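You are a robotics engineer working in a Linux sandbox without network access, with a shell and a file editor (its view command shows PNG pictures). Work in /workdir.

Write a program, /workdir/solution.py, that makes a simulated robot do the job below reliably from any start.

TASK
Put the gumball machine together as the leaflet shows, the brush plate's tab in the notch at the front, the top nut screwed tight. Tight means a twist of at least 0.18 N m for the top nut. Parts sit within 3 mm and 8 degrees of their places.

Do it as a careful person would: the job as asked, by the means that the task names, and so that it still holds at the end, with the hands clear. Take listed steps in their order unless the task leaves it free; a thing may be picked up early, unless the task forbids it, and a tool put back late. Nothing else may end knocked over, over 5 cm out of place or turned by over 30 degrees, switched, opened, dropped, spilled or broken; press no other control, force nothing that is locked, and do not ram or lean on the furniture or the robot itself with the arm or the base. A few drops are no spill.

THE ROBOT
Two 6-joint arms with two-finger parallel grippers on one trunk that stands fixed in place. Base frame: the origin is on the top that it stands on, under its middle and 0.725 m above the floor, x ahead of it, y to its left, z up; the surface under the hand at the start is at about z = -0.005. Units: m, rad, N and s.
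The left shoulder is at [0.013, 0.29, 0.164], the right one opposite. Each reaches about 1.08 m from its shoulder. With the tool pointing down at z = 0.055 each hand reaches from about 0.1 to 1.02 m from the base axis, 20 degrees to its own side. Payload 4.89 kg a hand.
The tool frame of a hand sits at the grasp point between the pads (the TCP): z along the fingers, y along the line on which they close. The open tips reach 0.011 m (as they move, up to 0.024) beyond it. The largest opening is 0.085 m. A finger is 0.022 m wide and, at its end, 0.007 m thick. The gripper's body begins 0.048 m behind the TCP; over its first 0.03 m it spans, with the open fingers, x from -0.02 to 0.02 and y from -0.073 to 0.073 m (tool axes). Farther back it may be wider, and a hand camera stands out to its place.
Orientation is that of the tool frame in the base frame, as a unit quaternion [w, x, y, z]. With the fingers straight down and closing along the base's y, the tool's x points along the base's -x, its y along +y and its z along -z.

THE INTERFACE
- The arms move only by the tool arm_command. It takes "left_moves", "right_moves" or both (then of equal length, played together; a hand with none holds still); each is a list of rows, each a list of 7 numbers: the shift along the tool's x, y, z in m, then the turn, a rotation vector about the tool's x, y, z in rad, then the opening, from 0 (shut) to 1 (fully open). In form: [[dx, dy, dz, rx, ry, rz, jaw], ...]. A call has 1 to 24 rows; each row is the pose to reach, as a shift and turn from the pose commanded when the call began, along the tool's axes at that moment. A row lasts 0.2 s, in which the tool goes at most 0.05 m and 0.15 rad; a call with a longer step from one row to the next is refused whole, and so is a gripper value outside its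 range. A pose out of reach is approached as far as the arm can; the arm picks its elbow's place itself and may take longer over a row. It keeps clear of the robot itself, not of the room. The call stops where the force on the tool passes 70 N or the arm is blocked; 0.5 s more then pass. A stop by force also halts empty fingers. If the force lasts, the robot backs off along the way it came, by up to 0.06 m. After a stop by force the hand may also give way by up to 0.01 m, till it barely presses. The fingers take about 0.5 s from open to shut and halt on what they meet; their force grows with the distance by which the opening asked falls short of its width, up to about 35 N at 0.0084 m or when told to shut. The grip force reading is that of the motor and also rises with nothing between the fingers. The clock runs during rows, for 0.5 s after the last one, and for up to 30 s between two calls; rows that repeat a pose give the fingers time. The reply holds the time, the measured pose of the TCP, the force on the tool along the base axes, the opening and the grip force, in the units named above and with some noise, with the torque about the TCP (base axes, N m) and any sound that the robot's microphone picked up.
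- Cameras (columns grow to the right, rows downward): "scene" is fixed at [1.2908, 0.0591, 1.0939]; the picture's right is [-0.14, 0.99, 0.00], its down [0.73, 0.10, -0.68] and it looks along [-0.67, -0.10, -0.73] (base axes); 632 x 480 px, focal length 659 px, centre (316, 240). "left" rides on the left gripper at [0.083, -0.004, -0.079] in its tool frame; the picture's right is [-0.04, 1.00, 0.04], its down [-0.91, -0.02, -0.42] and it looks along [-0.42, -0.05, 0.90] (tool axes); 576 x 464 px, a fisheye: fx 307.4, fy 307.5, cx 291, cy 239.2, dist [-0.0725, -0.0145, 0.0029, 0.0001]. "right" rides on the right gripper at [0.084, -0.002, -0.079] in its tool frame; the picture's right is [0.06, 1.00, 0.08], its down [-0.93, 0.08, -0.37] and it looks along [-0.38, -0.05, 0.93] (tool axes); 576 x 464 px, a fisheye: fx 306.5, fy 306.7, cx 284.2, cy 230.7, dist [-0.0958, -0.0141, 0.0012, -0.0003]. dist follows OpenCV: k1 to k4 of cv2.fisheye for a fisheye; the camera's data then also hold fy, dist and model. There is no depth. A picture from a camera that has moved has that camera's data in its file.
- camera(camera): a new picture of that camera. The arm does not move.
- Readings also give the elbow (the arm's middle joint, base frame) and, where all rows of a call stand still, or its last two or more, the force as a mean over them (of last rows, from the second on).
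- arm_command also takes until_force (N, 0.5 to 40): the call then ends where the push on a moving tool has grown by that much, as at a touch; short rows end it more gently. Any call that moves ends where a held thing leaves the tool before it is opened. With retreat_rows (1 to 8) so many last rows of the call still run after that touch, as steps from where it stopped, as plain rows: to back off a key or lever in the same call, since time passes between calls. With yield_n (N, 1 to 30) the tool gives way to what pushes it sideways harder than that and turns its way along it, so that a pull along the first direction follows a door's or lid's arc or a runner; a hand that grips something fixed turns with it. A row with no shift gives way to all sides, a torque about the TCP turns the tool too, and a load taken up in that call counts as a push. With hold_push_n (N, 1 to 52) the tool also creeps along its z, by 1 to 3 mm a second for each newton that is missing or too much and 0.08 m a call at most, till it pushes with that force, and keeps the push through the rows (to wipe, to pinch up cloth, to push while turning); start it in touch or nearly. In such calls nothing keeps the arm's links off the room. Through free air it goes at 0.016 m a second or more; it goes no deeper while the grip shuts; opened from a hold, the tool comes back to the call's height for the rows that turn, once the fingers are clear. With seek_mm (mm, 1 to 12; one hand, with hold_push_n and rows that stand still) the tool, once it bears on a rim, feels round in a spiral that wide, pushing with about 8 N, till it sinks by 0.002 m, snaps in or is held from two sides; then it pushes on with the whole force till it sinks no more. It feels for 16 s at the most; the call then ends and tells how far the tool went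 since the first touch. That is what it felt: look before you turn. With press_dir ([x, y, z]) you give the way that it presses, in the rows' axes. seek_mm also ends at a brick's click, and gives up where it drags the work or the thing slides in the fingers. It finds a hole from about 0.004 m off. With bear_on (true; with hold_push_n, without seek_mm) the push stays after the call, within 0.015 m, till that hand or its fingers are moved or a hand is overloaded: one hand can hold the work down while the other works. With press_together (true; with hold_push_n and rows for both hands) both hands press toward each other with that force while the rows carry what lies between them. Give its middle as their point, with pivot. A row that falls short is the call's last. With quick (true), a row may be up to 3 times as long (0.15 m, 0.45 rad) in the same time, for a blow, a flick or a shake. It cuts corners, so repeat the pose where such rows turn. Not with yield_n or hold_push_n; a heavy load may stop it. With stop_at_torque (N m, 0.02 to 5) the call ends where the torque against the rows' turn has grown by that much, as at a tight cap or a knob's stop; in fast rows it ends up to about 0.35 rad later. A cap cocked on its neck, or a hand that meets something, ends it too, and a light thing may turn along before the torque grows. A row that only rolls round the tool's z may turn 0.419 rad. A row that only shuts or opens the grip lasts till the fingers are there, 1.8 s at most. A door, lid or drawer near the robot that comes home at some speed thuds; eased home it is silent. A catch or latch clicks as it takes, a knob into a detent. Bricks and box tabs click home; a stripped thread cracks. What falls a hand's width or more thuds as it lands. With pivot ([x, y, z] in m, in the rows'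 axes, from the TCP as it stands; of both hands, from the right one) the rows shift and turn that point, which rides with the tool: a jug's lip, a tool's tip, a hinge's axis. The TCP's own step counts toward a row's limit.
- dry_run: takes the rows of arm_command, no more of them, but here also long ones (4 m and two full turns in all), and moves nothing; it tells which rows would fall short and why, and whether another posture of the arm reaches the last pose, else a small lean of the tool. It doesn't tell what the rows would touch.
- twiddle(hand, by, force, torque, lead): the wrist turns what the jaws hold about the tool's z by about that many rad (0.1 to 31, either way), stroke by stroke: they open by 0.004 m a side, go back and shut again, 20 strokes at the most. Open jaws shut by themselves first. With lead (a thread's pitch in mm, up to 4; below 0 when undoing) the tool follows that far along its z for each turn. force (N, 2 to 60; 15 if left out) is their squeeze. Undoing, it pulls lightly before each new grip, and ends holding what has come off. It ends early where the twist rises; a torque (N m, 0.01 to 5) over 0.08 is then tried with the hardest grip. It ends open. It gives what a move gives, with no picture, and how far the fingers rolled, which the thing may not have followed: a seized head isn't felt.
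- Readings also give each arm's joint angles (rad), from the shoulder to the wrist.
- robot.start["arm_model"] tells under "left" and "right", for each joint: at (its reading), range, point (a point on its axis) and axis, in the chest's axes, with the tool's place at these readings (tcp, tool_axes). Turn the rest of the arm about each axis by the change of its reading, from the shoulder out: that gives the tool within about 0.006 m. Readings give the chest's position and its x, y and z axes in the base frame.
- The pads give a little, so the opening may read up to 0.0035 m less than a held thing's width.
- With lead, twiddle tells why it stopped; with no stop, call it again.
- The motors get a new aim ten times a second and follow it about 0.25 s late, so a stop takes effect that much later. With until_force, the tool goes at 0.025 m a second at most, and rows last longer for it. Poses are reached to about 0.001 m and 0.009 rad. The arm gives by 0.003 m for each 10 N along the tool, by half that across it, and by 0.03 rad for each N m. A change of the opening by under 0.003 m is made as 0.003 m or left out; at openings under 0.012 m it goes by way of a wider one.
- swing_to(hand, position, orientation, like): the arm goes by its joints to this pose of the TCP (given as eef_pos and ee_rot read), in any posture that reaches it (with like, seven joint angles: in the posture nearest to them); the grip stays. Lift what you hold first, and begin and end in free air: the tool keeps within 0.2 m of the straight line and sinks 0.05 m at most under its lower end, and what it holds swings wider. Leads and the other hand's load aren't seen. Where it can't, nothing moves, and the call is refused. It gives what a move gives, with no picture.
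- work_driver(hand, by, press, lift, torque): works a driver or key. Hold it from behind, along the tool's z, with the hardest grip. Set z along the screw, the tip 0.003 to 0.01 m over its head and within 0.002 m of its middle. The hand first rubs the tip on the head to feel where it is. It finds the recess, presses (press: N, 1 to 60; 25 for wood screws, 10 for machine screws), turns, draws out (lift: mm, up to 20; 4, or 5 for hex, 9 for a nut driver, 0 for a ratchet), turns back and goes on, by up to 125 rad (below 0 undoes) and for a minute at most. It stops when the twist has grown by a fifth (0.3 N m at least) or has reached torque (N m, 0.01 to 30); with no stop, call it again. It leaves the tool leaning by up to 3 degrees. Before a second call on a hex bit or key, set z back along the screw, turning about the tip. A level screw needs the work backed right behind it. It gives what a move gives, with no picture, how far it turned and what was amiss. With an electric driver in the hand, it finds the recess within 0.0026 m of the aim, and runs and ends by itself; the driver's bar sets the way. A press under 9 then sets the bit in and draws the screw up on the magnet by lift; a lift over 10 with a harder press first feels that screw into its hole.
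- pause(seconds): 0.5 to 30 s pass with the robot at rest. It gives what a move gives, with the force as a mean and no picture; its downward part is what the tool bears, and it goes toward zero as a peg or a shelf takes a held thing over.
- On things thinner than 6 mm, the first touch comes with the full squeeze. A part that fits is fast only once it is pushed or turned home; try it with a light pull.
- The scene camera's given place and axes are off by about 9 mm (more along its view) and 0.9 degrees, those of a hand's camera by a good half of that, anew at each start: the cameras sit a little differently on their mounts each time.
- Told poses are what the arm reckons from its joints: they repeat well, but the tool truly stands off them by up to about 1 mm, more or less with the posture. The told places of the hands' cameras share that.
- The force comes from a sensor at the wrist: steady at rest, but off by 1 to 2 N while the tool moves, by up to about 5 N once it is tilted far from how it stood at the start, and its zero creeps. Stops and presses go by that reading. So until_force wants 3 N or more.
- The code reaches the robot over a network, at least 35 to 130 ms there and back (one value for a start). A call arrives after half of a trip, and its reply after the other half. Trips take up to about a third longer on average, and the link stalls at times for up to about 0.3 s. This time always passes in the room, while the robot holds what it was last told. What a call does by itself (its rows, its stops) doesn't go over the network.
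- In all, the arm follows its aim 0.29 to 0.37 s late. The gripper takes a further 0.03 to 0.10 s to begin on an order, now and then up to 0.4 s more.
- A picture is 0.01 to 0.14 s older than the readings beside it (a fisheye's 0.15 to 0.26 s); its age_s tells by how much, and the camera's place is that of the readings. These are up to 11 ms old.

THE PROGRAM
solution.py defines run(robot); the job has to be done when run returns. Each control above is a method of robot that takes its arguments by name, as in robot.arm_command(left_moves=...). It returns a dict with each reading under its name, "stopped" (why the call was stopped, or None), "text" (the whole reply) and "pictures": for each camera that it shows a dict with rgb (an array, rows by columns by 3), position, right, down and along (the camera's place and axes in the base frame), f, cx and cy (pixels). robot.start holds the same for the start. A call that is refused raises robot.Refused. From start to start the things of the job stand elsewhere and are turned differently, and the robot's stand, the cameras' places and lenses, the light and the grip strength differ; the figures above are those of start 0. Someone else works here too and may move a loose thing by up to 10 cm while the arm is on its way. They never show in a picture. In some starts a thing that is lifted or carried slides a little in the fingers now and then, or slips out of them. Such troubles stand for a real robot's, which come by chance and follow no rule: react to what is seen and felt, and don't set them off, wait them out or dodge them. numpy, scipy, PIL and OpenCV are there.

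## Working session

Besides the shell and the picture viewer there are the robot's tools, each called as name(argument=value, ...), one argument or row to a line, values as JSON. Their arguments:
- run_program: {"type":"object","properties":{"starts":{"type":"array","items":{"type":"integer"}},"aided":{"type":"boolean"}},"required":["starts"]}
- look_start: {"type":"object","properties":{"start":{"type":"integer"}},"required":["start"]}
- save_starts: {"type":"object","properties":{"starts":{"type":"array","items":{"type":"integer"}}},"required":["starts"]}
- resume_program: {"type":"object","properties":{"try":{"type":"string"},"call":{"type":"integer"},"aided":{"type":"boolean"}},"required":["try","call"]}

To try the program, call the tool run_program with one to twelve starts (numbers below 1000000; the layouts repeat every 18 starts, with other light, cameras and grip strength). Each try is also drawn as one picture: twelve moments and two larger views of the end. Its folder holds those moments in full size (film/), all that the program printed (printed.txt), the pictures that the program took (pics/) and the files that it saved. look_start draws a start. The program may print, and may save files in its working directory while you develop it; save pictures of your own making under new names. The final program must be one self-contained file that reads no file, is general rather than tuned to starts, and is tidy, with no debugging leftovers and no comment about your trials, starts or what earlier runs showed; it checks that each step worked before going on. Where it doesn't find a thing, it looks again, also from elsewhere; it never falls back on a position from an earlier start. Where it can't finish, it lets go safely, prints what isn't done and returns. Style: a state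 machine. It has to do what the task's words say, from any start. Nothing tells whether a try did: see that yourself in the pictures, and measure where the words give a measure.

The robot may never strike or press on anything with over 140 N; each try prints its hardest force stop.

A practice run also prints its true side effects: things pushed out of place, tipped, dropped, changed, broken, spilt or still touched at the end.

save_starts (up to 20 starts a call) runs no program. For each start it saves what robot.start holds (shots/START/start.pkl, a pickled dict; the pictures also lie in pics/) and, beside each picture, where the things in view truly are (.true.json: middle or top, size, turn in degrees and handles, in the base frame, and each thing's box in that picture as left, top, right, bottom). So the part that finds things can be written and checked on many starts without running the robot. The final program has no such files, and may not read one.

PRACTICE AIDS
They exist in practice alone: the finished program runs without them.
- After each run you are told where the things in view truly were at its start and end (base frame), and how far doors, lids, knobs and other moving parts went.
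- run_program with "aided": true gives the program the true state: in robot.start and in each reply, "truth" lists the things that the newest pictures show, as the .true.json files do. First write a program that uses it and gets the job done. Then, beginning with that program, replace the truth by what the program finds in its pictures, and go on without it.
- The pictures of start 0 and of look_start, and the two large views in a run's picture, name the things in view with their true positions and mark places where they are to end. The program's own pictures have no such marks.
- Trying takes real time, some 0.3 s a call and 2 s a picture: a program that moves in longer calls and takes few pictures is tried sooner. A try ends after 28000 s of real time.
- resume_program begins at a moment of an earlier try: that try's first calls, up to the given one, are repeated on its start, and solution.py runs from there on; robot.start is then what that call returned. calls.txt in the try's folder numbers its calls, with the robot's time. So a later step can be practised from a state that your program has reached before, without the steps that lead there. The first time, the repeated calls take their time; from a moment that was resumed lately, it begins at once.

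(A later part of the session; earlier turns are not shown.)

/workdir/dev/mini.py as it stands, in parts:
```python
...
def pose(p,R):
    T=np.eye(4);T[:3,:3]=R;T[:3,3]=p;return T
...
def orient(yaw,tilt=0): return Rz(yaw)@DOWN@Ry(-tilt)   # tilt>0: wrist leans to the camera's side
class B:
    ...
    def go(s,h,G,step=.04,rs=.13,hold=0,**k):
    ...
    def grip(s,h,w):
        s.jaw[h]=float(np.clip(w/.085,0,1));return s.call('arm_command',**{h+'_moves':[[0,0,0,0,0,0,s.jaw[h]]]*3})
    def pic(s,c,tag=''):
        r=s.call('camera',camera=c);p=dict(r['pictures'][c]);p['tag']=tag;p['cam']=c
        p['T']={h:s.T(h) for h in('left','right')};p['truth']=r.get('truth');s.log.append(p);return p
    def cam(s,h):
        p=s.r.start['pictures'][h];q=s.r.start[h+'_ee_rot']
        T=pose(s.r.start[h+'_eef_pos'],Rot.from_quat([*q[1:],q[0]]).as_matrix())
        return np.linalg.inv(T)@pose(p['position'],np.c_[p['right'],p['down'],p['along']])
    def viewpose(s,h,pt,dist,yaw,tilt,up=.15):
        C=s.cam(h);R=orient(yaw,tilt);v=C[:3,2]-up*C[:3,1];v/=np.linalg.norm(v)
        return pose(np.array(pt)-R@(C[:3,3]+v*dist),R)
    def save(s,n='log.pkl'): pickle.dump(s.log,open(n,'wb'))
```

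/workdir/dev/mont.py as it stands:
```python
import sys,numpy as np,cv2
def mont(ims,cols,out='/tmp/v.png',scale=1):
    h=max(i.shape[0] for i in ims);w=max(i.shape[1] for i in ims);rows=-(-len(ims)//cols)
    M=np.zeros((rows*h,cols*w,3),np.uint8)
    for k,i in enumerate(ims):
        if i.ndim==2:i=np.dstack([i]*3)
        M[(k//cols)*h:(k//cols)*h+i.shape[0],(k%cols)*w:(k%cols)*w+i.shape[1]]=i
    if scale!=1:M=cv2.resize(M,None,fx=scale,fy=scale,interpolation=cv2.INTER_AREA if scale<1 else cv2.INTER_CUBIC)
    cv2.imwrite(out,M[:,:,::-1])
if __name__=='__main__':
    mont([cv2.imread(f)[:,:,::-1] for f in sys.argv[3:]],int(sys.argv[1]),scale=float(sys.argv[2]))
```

View /tmp/v.png

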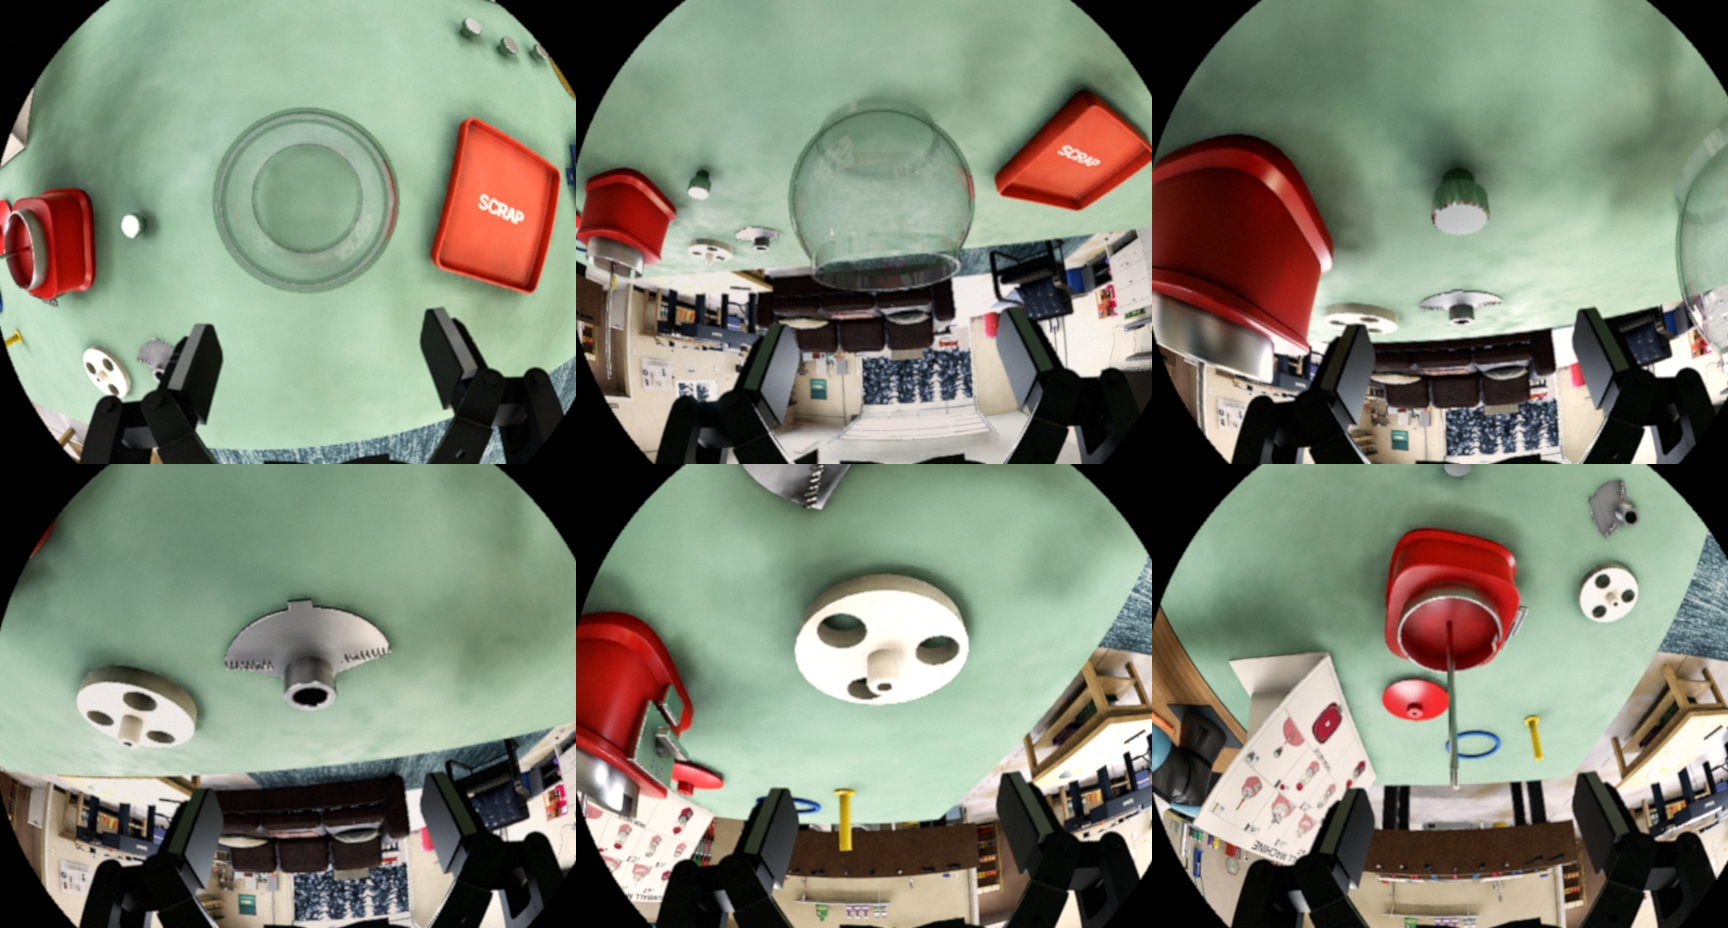

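View /tmp/w.png

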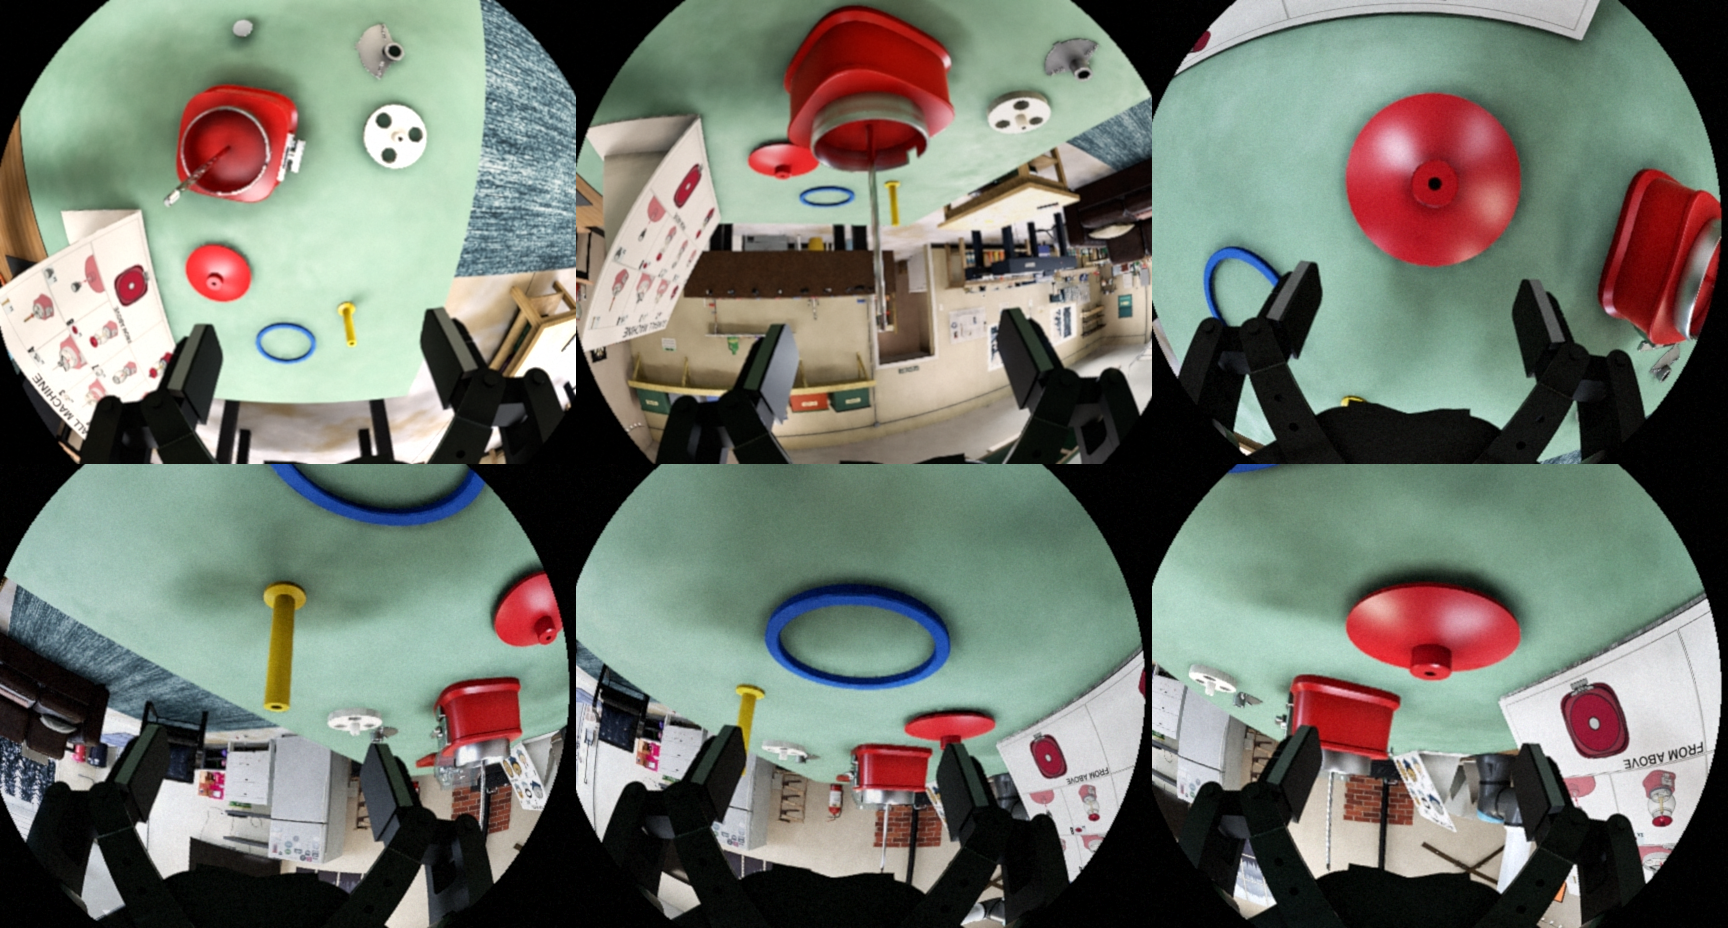

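```bash
cd /workdir; ls runs/003_start13/film; python3 - <<'E'
import pickle,sys,cv2;sys.path.insert(0,'dev')
from mont import *
L=pickle.load(open('runs/003_start13/log.pkl','rb'))
import glob
print(cv2.imread(sorted(glob.glob('runs/003_start13/film/*'))[0]).shape,cv2.imread('runs/003_start13/film.png').shape)
mont([L[i]['rgb'] for i in (11,18)],2,scale=1.4)
E
```

```text
00_0s.png
01_6s.png
02_13s.png
03_26s.png
04_31s.png
05_36s.png
06_42s.png
07_44s.png
08_50s.png
09_62s.png
10_66s.png
11_66s.png
(400, 640, 3) (1000, 1280, 3)
```

View /tmp/v.png

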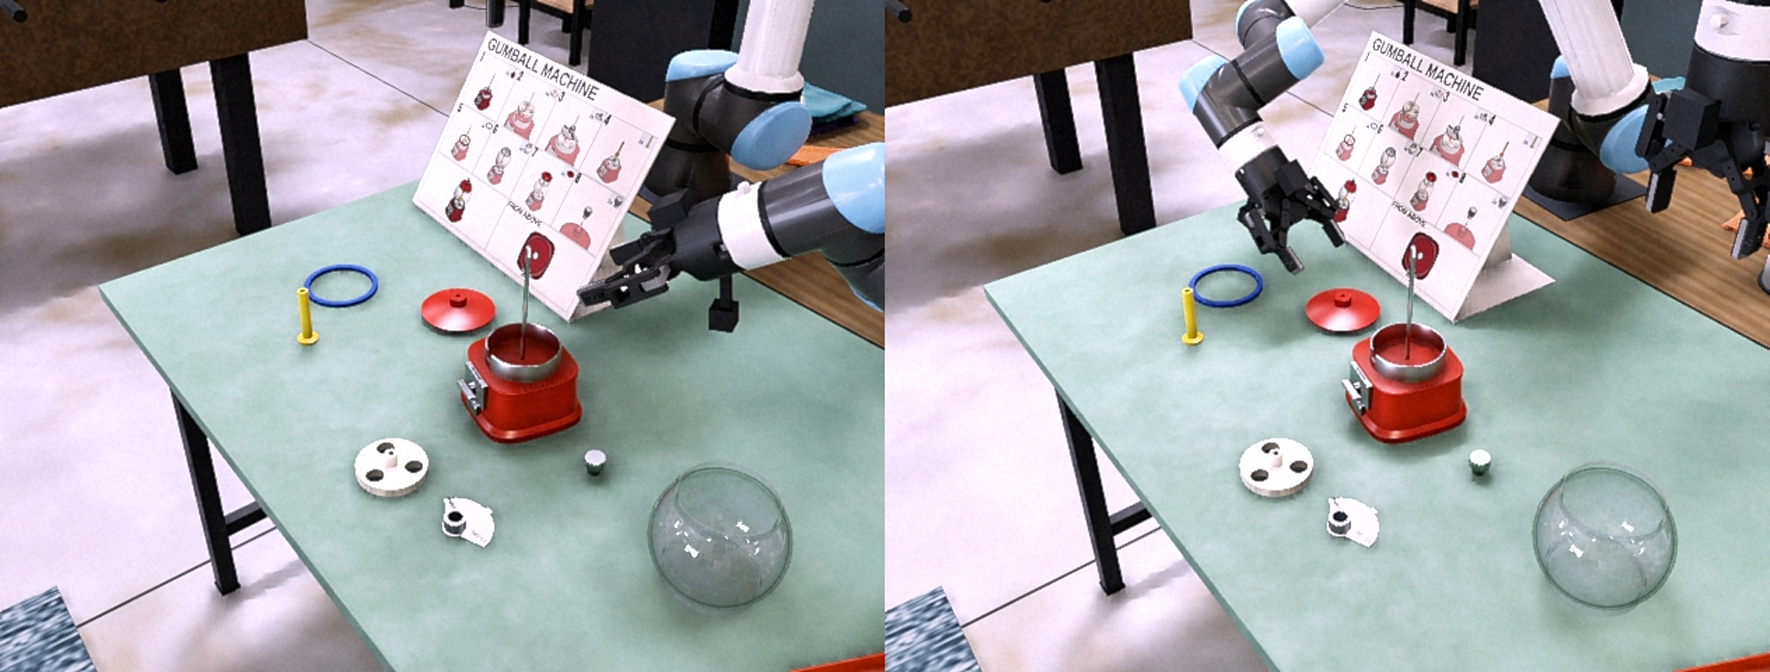

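View /workdir/runs/003_start13/film.png

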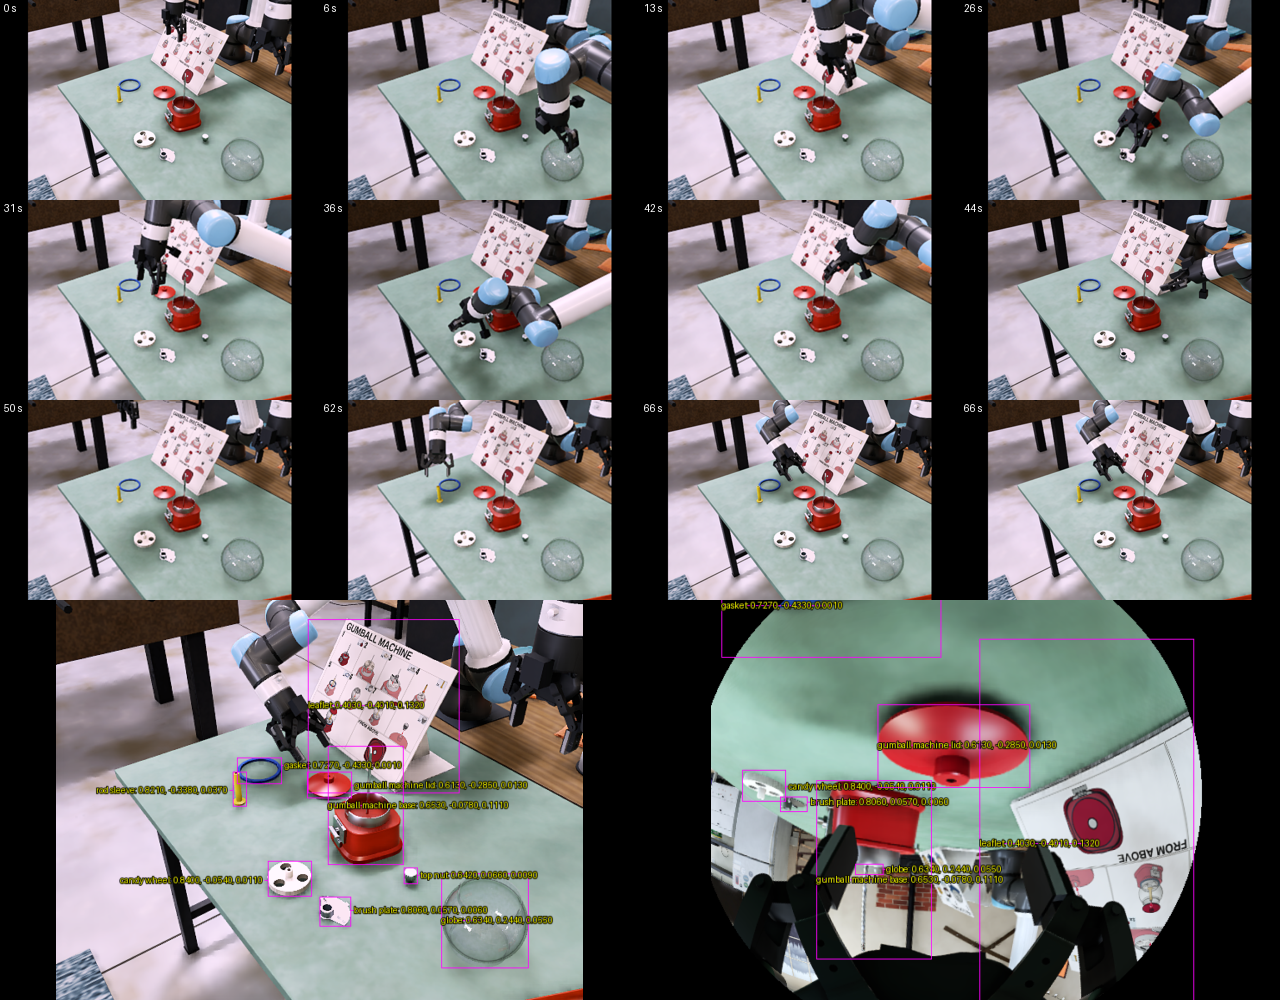

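```bash
cd /workdir; cat dev/mini.py > solution.py; cat >> solution.py <<'E'
def run(robot):
    b=B(robot);D=np.radians
    def look(h,pt,dist,yaw,tilt,tag,up=.15):
        G=b.viewpose(h,pt,dist,D(yaw),D(tilt),up);r=b.go(h,G,hold=3);b.pic(h,tag);print(tag,G[:3,3].round(4),r[h+'_eef_pos'])
    b.go('left',pose([.5,.25,.42],orient(0)))
    b.go('right',pose([.6,-.35,.42],orient(0)));b.go('right',pose([.55,-.1,.42],orient(0)))
    look('left',[.55,-.1,.49],.22,-90,65,'side',0)
    b.grip('right',0);b.pic('left','side shut')
    b.go('right',pose([.55,-.1,.42],orient(D(90))),hold=3);b.pic('left','back shut');b.pic('right','shut')
    b.grip('right',.03);b.pic('left','back 30');b.pic('right','30')
    b.grip('right',.085);b.pic('left','back open');b.pic('right','open')
    b.go('right',pose([.55,-.1,.42],orient(D(-90))),hold=3);b.pic('left','front open')
    b.go('right',pose([.6,-.35,.42],orient(0)))
    look('left',[0,0,.45],.6,-150,65,'mast',0)
    b.go('left',pose([.5,.3,.42],orient(0)))
    look('right',[0,0,.45],.6,130,65,'mast',0)
    b.go('right',pose([.6,-.35,.42],orient(0)))
    look('right',[.30,-.36,.16],.17,0,-65,'leaflet',0)
    b.go('right',pose([.45,-.35,.3],orient(0)))
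    top=.221
    for x in [0,-.018,-.026,-.034,-.042,-.05,-.06,-.07,-.08,.026,.034,.042,.055,.07,.085,.095,.105,.115]:
        T=b.T('right');T[2,3]=.215 if abs(T[1,3]+.177)<.01 else .3;b.go('right',T)
        b.go('right',pose([.623+x,-.177,T[2,3]],orient(0)))
        b.go('right',pose([.623+x,-.177,top-.03],orient(0)))
        r=b.go('right',pose([.623+x,-.177,top-.105],orient(0)),step=.0035,until_force=3)
        print(x,round(r['right_eef_pos'][2]-top,4),r['right_force'])
    T=b.T('right');T[2,3]=.3;b.go('right',T)
    b.save()
E
```

```text
(no output)
```

run_program(
  starts=[6],
  aided=true,
)

```text
start 6: the program ran to its end; ended at 199 s after 102 calls; force stops 0; side effects: none; picture: runs/004_start6/film.png
truly, at the start (base frame, m): candy wheel middle [0.766, -0.24, 0.008], turned 168.0 degrees; brush plate middle [0.643, 0.028, 0.003], turned -16.0 degrees; rod sleeve middle [0.778, -0.092, 0.034], turned 170.0 degrees; gasket middle [0.573, -0.559, -0.002], turned 88.0 degrees; globe middle [0.666, 0.158, 0.052], turned -12.0 degrees; gumball machine lid middle [0.606, -0.377, 0.01], turned 14.0 degrees; top nut middle [0.443, -0.095, 0.006], turned 174.0 degrees; gumball machine base middle [0.623, -0.177, 0.108], turned 103.0 degrees; thumb nut middle [0.512, 0.372, 0.008], turned -56.0 degrees; leaflet middle [0.291, -0.401, 0.123], turned 91.0 degrees; scrap tray middle [0.664, 0.387, 0.006], turned 75.0 degrees; thumb nut middle [0.523, 0.438, 0.008], turned 44.0 degrees; thumb nut middle [0.531, 0.502, 0.008], turned -18.0 degrees
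truly, at the end (base frame, m): candy wheel middle [0.766, -0.24, 0.008], turned 168.0 degrees; brush plate middle [0.643, 0.028, 0.003], turned -16.0 degrees; rod sleeve middle [0.778, -0.092, 0.034], turned 170.0 degrees; gasket middle [0.573, -0.559, -0.002], turned 88.0 degrees; globe middle [0.666, 0.158, 0.052], turned -12.0 degrees; gumball machine lid middle [0.606, -0.377, 0.01], turned 14.0 degrees; top nut middle [0.443, -0.095, 0.006], turned 174.0 degrees; gumball machine base middle [0.623, -0.177, 0.108], turned 103.0 degrees; thumb nut middle [0.512, 0.372, 0.008], turned -56.0 degrees; thumb nut middle [0.523, 0.438, 0.008], turned 44.0 degrees
n row 8 (right hand): the force on the tool changed by as much as was asked; the commanded pose now lies on the row's line, as far along as the tool got
0 -0.0475 [0.0, 0.5, 1.1]
STOP arm_command stopped in row 8 (right hand): the force on the tool changed by as much as was asked; the commanded pose now lies on the row's line, as far along as the tool got
-0.018 -0.0472 [0.1, 0.4, 1.1]
STOP arm_command stopped in row 22 (right hand): the force on the tool changed by as much as was asked; the commanded pose now lies on the row's line, as far along as the tool got
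-0.026 -0.0995 [-0.2, 1.0, 0.7]
STOP arm_command stopped in row 22 (right hand): the force on the tool changed by as much as was asked; the commanded pose now lies on the row's line, as far along as the tool got
-0.034 -0.1005 [-0.1, 1.0, 1.0]
STOP arm_command stopped in row 18 (right hand): the force on the tool changed by as much as was asked; the commanded pose now lies on the row's line, as far along as the tool got
-0.042 -0.0827 [0.4, 0.7, 1.7]
STOP arm_command stopped in row 18 (right hand): the force on the tool changed by as much as was asked; the commanded pose now lies on the row's line, as far along as the tool got
-0.05 -0.0828 [-1.0, 1.1, 2.1]
STOP arm_command stopped in row 18 (right hand): the force on the tool changed by as much as was asked; the commanded pose now lies on the row's line, as far along as the tool got
-0.06 -0.084 [-2.5, 0.6, -0.8]
-0.07 -0.1048 [0.3, 0.2, 0.0]
-0.08 -0.1051 [0.0, 1.2, 0.4]
STOP arm_command stopped in row 22 (right hand): the force on the tool changed by as much as was asked; the commanded pose now lies on the row's line, as far along as the tool got
0.026 -0.1022 [0.2, 0.6, 1.4]
0.034 -0.1046 [-0.2, -0.1, 0.0]
0.042 -0.1051 [0.2, 0.3, 0.5]
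STOP arm_command stopped in row 22 (right hand): the force on the tool changed by as much as was asked; the commanded pose now lies on the row's line, as far along as the tool got
0.055 -0.1036 [0.2, 0.6, 0.2]
STOP arm_command stopped in row 19 (right hand): the force on the tool changed by as much as was asked; the commanded pose now lies on the row's line, as far along as the tool got
0.07 -0.0859 [0.4, 0.5, 0.4]
STOP arm_command stopped in row 20 (right hand): the force on the tool changed by as much as was asked; the commanded pose now lies on the row's line, as far along as the tool got
0.085 -0.0911 [2.7, 0.5, 0.2]
0.095 -0.1049 [-0.5, 0.6, 0.7]
0.105 -0.1048 [0.0, 0.9, 0.8]
0.115 -0.1046 [-0.1, 0.5, -0.1]
```

```bash
cd /workdir; head -8 runs/004_start6/printed.txt | cut -c1-200; cat > dev/cam0.py <<'E'
import numpy as np,cv2
def proj(p,X):
    R=np.c_[p['right'],p['down'],p['along']];c=(np.asarray(X)-p['position'])@R
    if 'dist' not in p: return np.stack([p['cx']+p['f']*c[...,0]/c[...,2],p['cy']+p['f']*c[...,1]/c[...,2]],-1)
    r=np.hypot(c[...,0],c[...,1])+1e-12;t=np.arctan2(r,c[...,2]);k=p['dist'];t2=t*t
    d=t*(1+t2*(k[0]+t2*(k[1]+t2*(k[2]+t2*k[3]))))/r
    return np.stack([p['cx']+p['f']*d*c[...,0],p['cy']+p['fy']*d*c[...,1]],-1)
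def plane(p,O,U,V,ur,vr,res=.25,gamma=1,grid=10,pr=None):
    u=np.arange(ur[0],ur[1],res);v=np.arange(vr[1],vr[0],-res);uu,vv=np.meshgrid(u,v)
    X=np.array(O)+uu[...,None]*1e-3*np.array(U)+vv[...,None]*1e-3*np.array(V)
    px=(pr(X) if pr else proj(p,X)).astype(np.float32);im=cv2.remap(p['rgb'],px[...,0],px[...,1],cv2.INTER_CUBIC)
    im=(255*(im/255.)**gamma).astype(np.uint8);o=im.copy()
    for a in range(int(np.ceil(ur[0]/grid))*grid,int(ur[1]),grid):
        x=int((a-ur[0])/res);cv2.line(o,(x,0),(x,im.shape[0]),(0,255,255),1);cv2.putText(im,str(a),(x+1,12),0,.38,(255,0,255));cv2.putText(o,str(a),(x+1,12),0,.38,(255,0,255))
    for a in range(int(np.ceil(vr[0]/grid))*grid,int(vr[1]),grid):
        y=int((vr[1]-a)/res);cv2.line(o,(0,y),(im.shape[1],y),(0,255,255),1);cv2.putText(im,str(a),(0,y-1),0,.38,(255,0,255));cv2.putText(o,str(a),(0,y-1),0,.38,(255,0,255))
    return cv2.addWeighted(im,.7,o,.3,0)
E
python3 - <<'E'
import pickle,sys,cv2;sys.path.insert(0,'dev')
from mont import *;from cam0 import *
L=pickle.load(open('runs/004_start6/log.pkl','rb'))
print([(i,p['tag']) for i,p in enumerate(L)])
ims=[]
for i,ax in((1,0),(2,1),(4,1),(6,1)):
    p=L[i];T=p['T']['right'];ims.append(plane(p,T[:3,3],T[:3,ax],-T[:3,2],(-85,115) if ax==0 else(-100,100),(-30,130),.25,.5))
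mont(ims,2)
mont([L[i]['rgb'][::-1,::-1] for i in (9,10)]+[L[11]['rgb']],3,'/tmp/w.png')
E
```

```text
side [0.5513 0.0153 0.5359] [0.552, 0.0149, 0.5364]
mast [0.4261 0.2519 0.5124] [0.4263, 0.2518, 0.5114]
mast [ 0.338  -0.3651  0.5093] [0.3387, -0.3674, 0.5099]
leaflet [ 0.3763 -0.3689  0.1841] [0.376, -0.3689, 0.1844]
STOP arm_command stopped in row 8 (right hand): the force on the tool changed by as much as was asked; the commanded pose now lies on the row's line, as far along as the tool got
0 -0.0475 [0.0, 0.5, 1.1]
STOP arm_command stopped in row 8 (right hand): the force on the tool changed by as much as was asked; the commanded pose now lies on the row's line, as far along as the tool got
-0.018 -0.0472 [0.1, 0.4, 1.1]
[(0, 'side'), (1, 'side shut'), (2, 'back shut'), (3, 'shut'), (4, 'back 30'), (5, '30'), (6, 'back open'), (7, 'open'), (8, 'front open'), (9, 'mast'), (10, 'mast'), (11, 'leaflet')]
```

View /tmp/v.png

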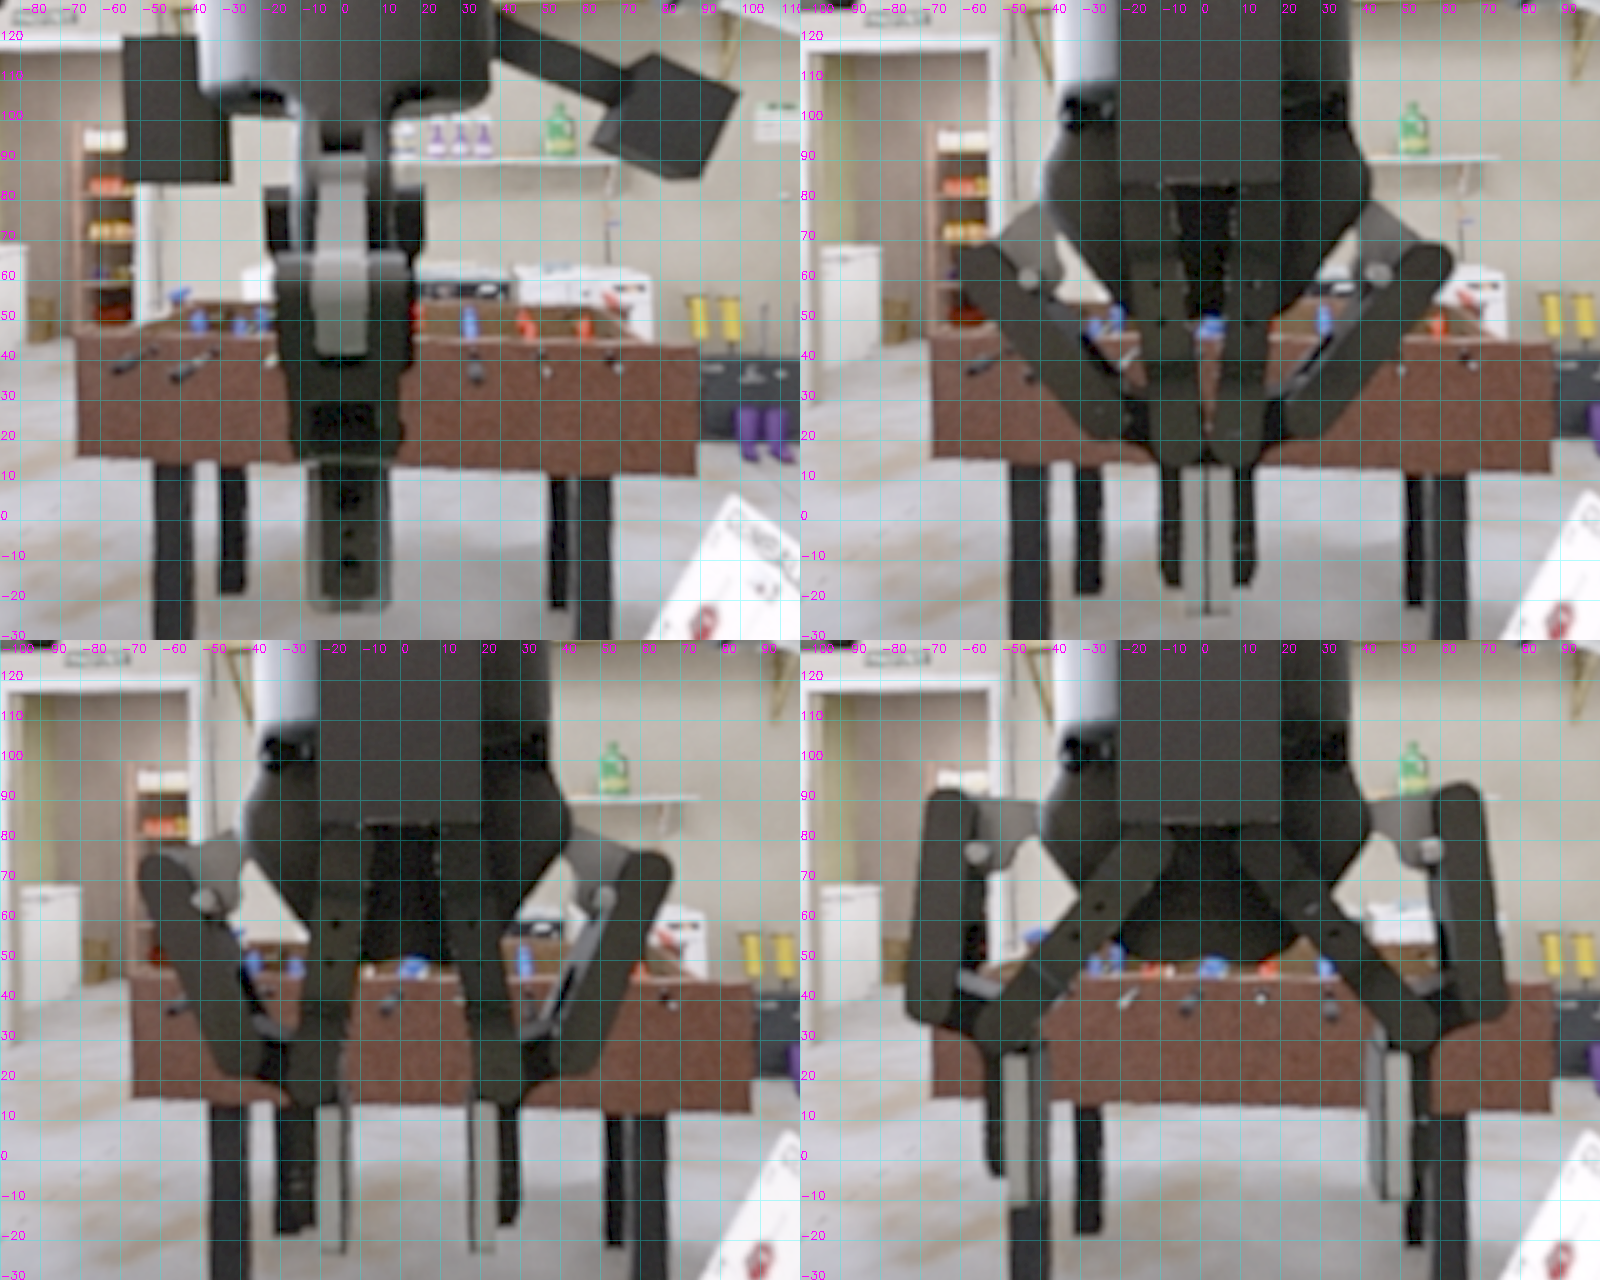

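View /tmp/w.png

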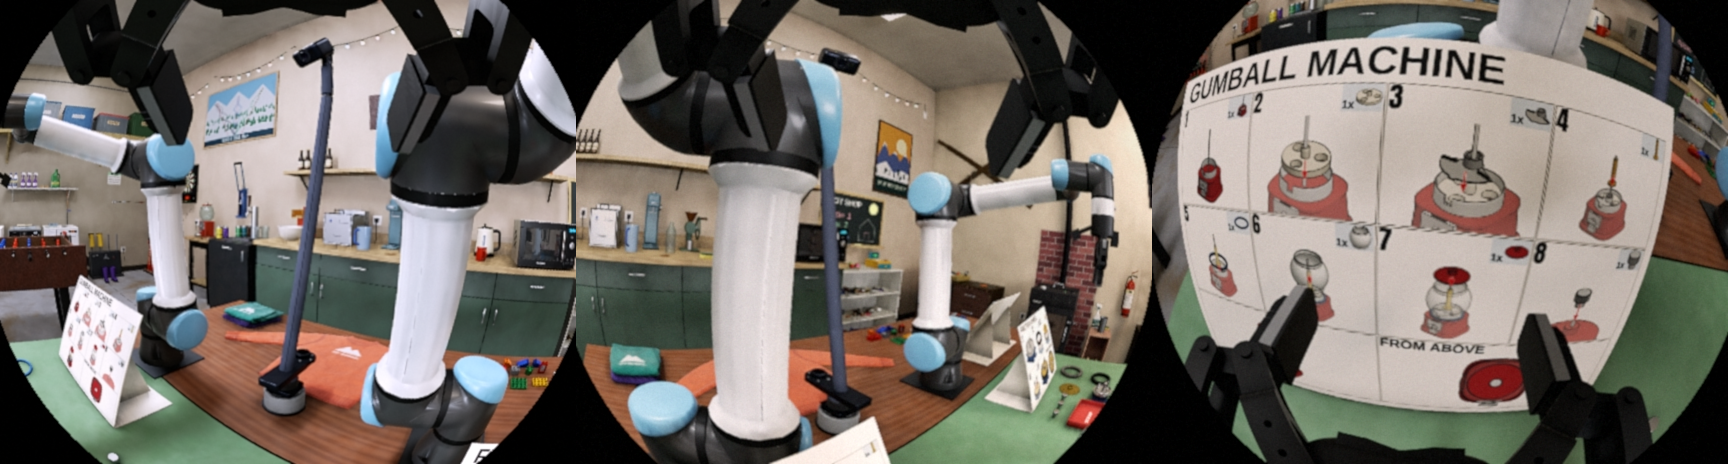

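save_starts(
  starts=[18,19,22,25,26,30,32,33,34,43,44,48,51,52,61,62,66,69,70,1000],
)

```text
shots/18: start.pkl, pics/000_scene.true.json, pics/000_right.true.json, pics/000_left.true.json
shots/19: start.pkl, pics/000_scene.true.json, pics/000_right.true.json, pics/000_left.true.json
shots/22: start.pkl, pics/000_scene.true.json, pics/000_right.true.json, pics/000_left.true.json
shots/25: start.pkl, pics/000_scene.true.json, pics/000_right.true.json, pics/000_left.true.json
shots/26: start.pkl, pics/000_scene.true.json, pics/000_right.true.json, pics/000_left.true.json
shots/30: start.pkl, pics/000_scene.true.json, pics/000_right.true.json, pics/000_left.true.json
shots/32: start.pkl, pics/000_scene.true.json, pics/000_right.true.json, pics/000_left.true.json
shots/33: start.pkl, pics/000_scene.true.json, pics/000_right.true.json, pics/000_left.true.json
shots/34: start.pkl, pics/000_scene.true.json, pics/000_right.true.json, pics/000_left.true.json
shots/43: start.pkl, pics/000_scene.true.json, pics/000_right.true.json, pics/000_left.true.json
shots/44: start.pkl, pics/000_scene.true.json, pics/000_right.true.json, pics/000_left.true.json
shots/48: start.pkl, pics/000_scene.true.json, pics/000_right.true.json, pics/000_left.true.json
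shots/51: start.pkl, pics/000_scene.true.json, pics/000_right.true.json, pics/000_left.true.json
shots/52: start.pkl, pics/000_scene.true.json, pics/000_right.true.json, pics/000_left.true.json
shots/61: start.pkl, pics/000_scene.true.json, pics/000_right.true.json, pics/000_left.true.json
shots/62: start.pkl, pics/000_scene.true.json, pics/000_right.true.json, pics/000_left.true.json
shots/66: start.pkl, pics/000_scene.true.json, pics/000_right.true.json, pics/000_left.true.json
shots/69: start.pkl, pics/000_scene.true.json, pics/000_right.true.json, pics/000_left.true.json
shots/70: start.pkl, pics/000_scene.true.json, pics/000_right.true.json, pics/000_left.true.json
shots/1000: start.pkl, pics/000_scene.true.json, pics/000_right.true.json, pics/000_left.true.json
```

```bash
cd /workdir; python3 - <<'E'
import pickle,sys,json,os,numpy as np;sys.path.insert(0,'dev')
from mini import *
np.set_printoptions(precision=3,suppress=True,linewidth=200)
S=sorted(int(d) for d in os.listdir('shots'))
C=[]
for i in S:
    s=pickle.load(open(f'shots/{i}/start.pkl','rb'))
    class R: start=s
    b=B(R)
    for h in('left','right'):
        c=b.cam(h);p=s['pictures'][h];C.append([*c[:3,3],*c[:3,2],c[0,0],p['f'],p['cx'],p['cy'],p['dist'][0],*p['rgb'].shape[:2]])
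    if i in(7,8,12,15,16,25,26,30,33): print(i,s['left_joint angles'],s['right_joint angles'],s['arm_model']['left']['point'][0],s['arm_model']['right']['point'][0],s['pictures']['scene']['position'],s['pictures']['scene']['f'])
    if i%18 in(0,8):
        d={}
        for c in ['scene','left','right']:
            for t in json.load(open(f'shots/{i}/pics/000_{c}.true.json'))['things']: d[t['name']]=t
        print(i,[(n[-5:],d[n]['centre'],d[n]['size'][0],d[n]['yaw']) for n in('brush plate','gasket','gumball machine base') if n in d])
C=np.array(C);print(C.min(0));print(C.mean(0));print(C.max(0))
E
```

```text
0 [('plate', [0.373, 0.004, 0.003], 0.082, 74.0), ('asket', [0.639, -0.306, -0.001], 0.111, -49.0), (' base', [0.324, -0.137, 0.111], 0.134, -175.0)]
7 [-0.375, 0.024, 0.0, 1.614, 1.641, 1.571, -0.377] [0.007, 0.255, 0.0, 1.473, 1.728, 1.571, 0.007] [0.06, 0.42, 0.0] [0.06, -0.42, 0.0] [ 0.436 -0.062  1.171] 583.1
8 [2.372, -1.55, 0.0, 1.543, -0.005, 1.571, 2.372] [0.724, 0.145, 0.0, 1.424, 1.569, 1.573, 0.724] [0.06, 0.42, 0.0] [0.06, -0.42, 0.0] [-0.45  -0.029  1.237] 659.4
8 [('plate', [0.198, 0.315, -0.001], 0.082, -176.0), ('asket', [0.159, 0.846, -0.006], 0.112, -106.0), (' base', [0.258, 0.476, 0.107], 0.135, -112.0)]
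12 [-1.269, -0.152, 0.0, 1.82, 1.667, 1.571, -1.269] [0.635, 0.288, 0.0, 1.391, 1.679, 1.571, 0.635] [0.06, 0.42, 0.0] [0.06, -0.42, 0.0] [-0.099  0.031  0.832] 287.2
15 [-1.546, 0.047, 0.0, 1.456, 1.503, 1.571, -1.546] [0.745, 0.173, 0.0, 1.473, 1.646, 1.571, 0.747] [0.06, 0.42, 0.0] [0.06, -0.42, 0.0] [0.245 1.095 0.893] 555.0
16 [-0.216, 0.103, 0.0, 1.422, 1.525, 1.571, -0.216] [0.368, 0.215, 0.0, 1.321, 1.536, 1.569, 0.368] [0.06, 0.42, 0.0] [0.06, -0.42, 0.0] [1.484 0.112 1.032] 659.4
18 [('plate', [0.373, 0.004, 0.003], 0.082, 74.0), ('asket', [0.639, -0.306, -0.001], 0.111, -49.0), (' base', [0.324, -0.137, 0.111], 0.134, -175.0)]
25 [-0.407, -0.082, 0.0, 1.782, 1.7, 1.571, -0.407] [0.007, 0.255, 0.0, 1.473, 1.728, 1.571, 0.007] [0.06, 0.42, 0.0] [0.06, -0.42, 0.0] [1.125 0.358 0.677] 487.0
26 [2.037, -1.51, 0.0, 0.764, -0.744, 1.571, 2.037] [0.689, 0.099, 0.0, 1.489, 1.59, 1.573, 0.688] [0.06, 0.42, 0.0] [0.06, -0.42, 0.0] [-0.339  0.176  0.939] 466.4
26 [('plate', [0.198, 0.315, -0.001], 0.082, -176.0), ('asket', [0.159, 0.846, -0.006], 0.112, -106.0)]
30 [-1.276, -0.161, 0.0, 1.881, 1.721, 1.571, -1.276] [0.695, 0.354, 0.0, 1.244, 1.599, 1.571, 0.693] [0.06, 0.42, 0.0] [0.06, -0.42, 0.0] [-0.101  0.031  0.831] 242.8
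33 [-1.545, 0.049, 0.0, 1.702, 1.751, 1.571, -1.539] [0.681, 0.091, 0.0, 1.501, 1.593, 1.571, 0.681] [0.06, 0.42, 0.0] [0.06, -0.42, 0.0] [0.269 1.167 0.775] 484.3
44 [('plate', [0.198, 0.315, -0.001], 0.082, -176.0), ('asket', [0.159, 0.846, -0.006], 0.112, -106.0), (' base', [0.258, 0.476, 0.107], 0.135, -112.0)]
62 [('plate', [0.198, 0.315, -0.001], 0.082, -176.0), ('asket', [0.159, 0.846, -0.006], 0.112, -106.0)]
[  0.074  -0.005  -0.082  -0.504  -0.07    0.862  -0.106 275.4   270.7   218.1    -0.12  464.    576.   ]
[  0.08    0.001  -0.078  -0.432   0.004   0.9     0.008 302.857 288.659 232.753  -0.076 464.    576.   ]
[  0.086   0.007  -0.073  -0.352   0.069   0.936   0.108 335.1   305.3   245.9    -0.024 464.    576.   ]
```

```bash
cd /workdir; mkdir -p src; cat > /tmp/a.py <<'E'
import pickle,sys,cv2;sys.path.insert(0,'dev')
from mont import *;from cam0 import *
L=pickle.load(open('runs/004_start6/log.pkl','rb'))
S=lambda i:pickle.load(open(f'shots/{i}/start.pkl','rb'))['pictures']['scene']
ims=[]
for p in [L[9],L[10],S(16),S(3),S(8),S(15),S(7)]:
    a=np.arctan2(p['position'][1],p['position'][0]);print(np.degrees(a),p['position'])
    ims.append(plane(p,[0,0,0],[-np.sin(a),np.cos(a),0],[0,0,1],(-140,140),(-30,1150),1.2,.7,50))
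mont(ims,7)
E
python3 /tmp/a.py
```

```text
30.927707027327333 [0.5144 0.3082 0.4752]
-48.01066449471666 [ 0.4026 -0.4473  0.4732]
4.299227978297661 [1.4845 0.1116 1.0323]
-20.73000513809119 [ 1.2186 -0.4612  1.1833]
-176.34130775009345 [-0.4504 -0.0288  1.2372]
77.40751803561628 [0.2447 1.0954 0.8926]
-8.135615274326888 [ 0.4365 -0.0624  1.1706]
```

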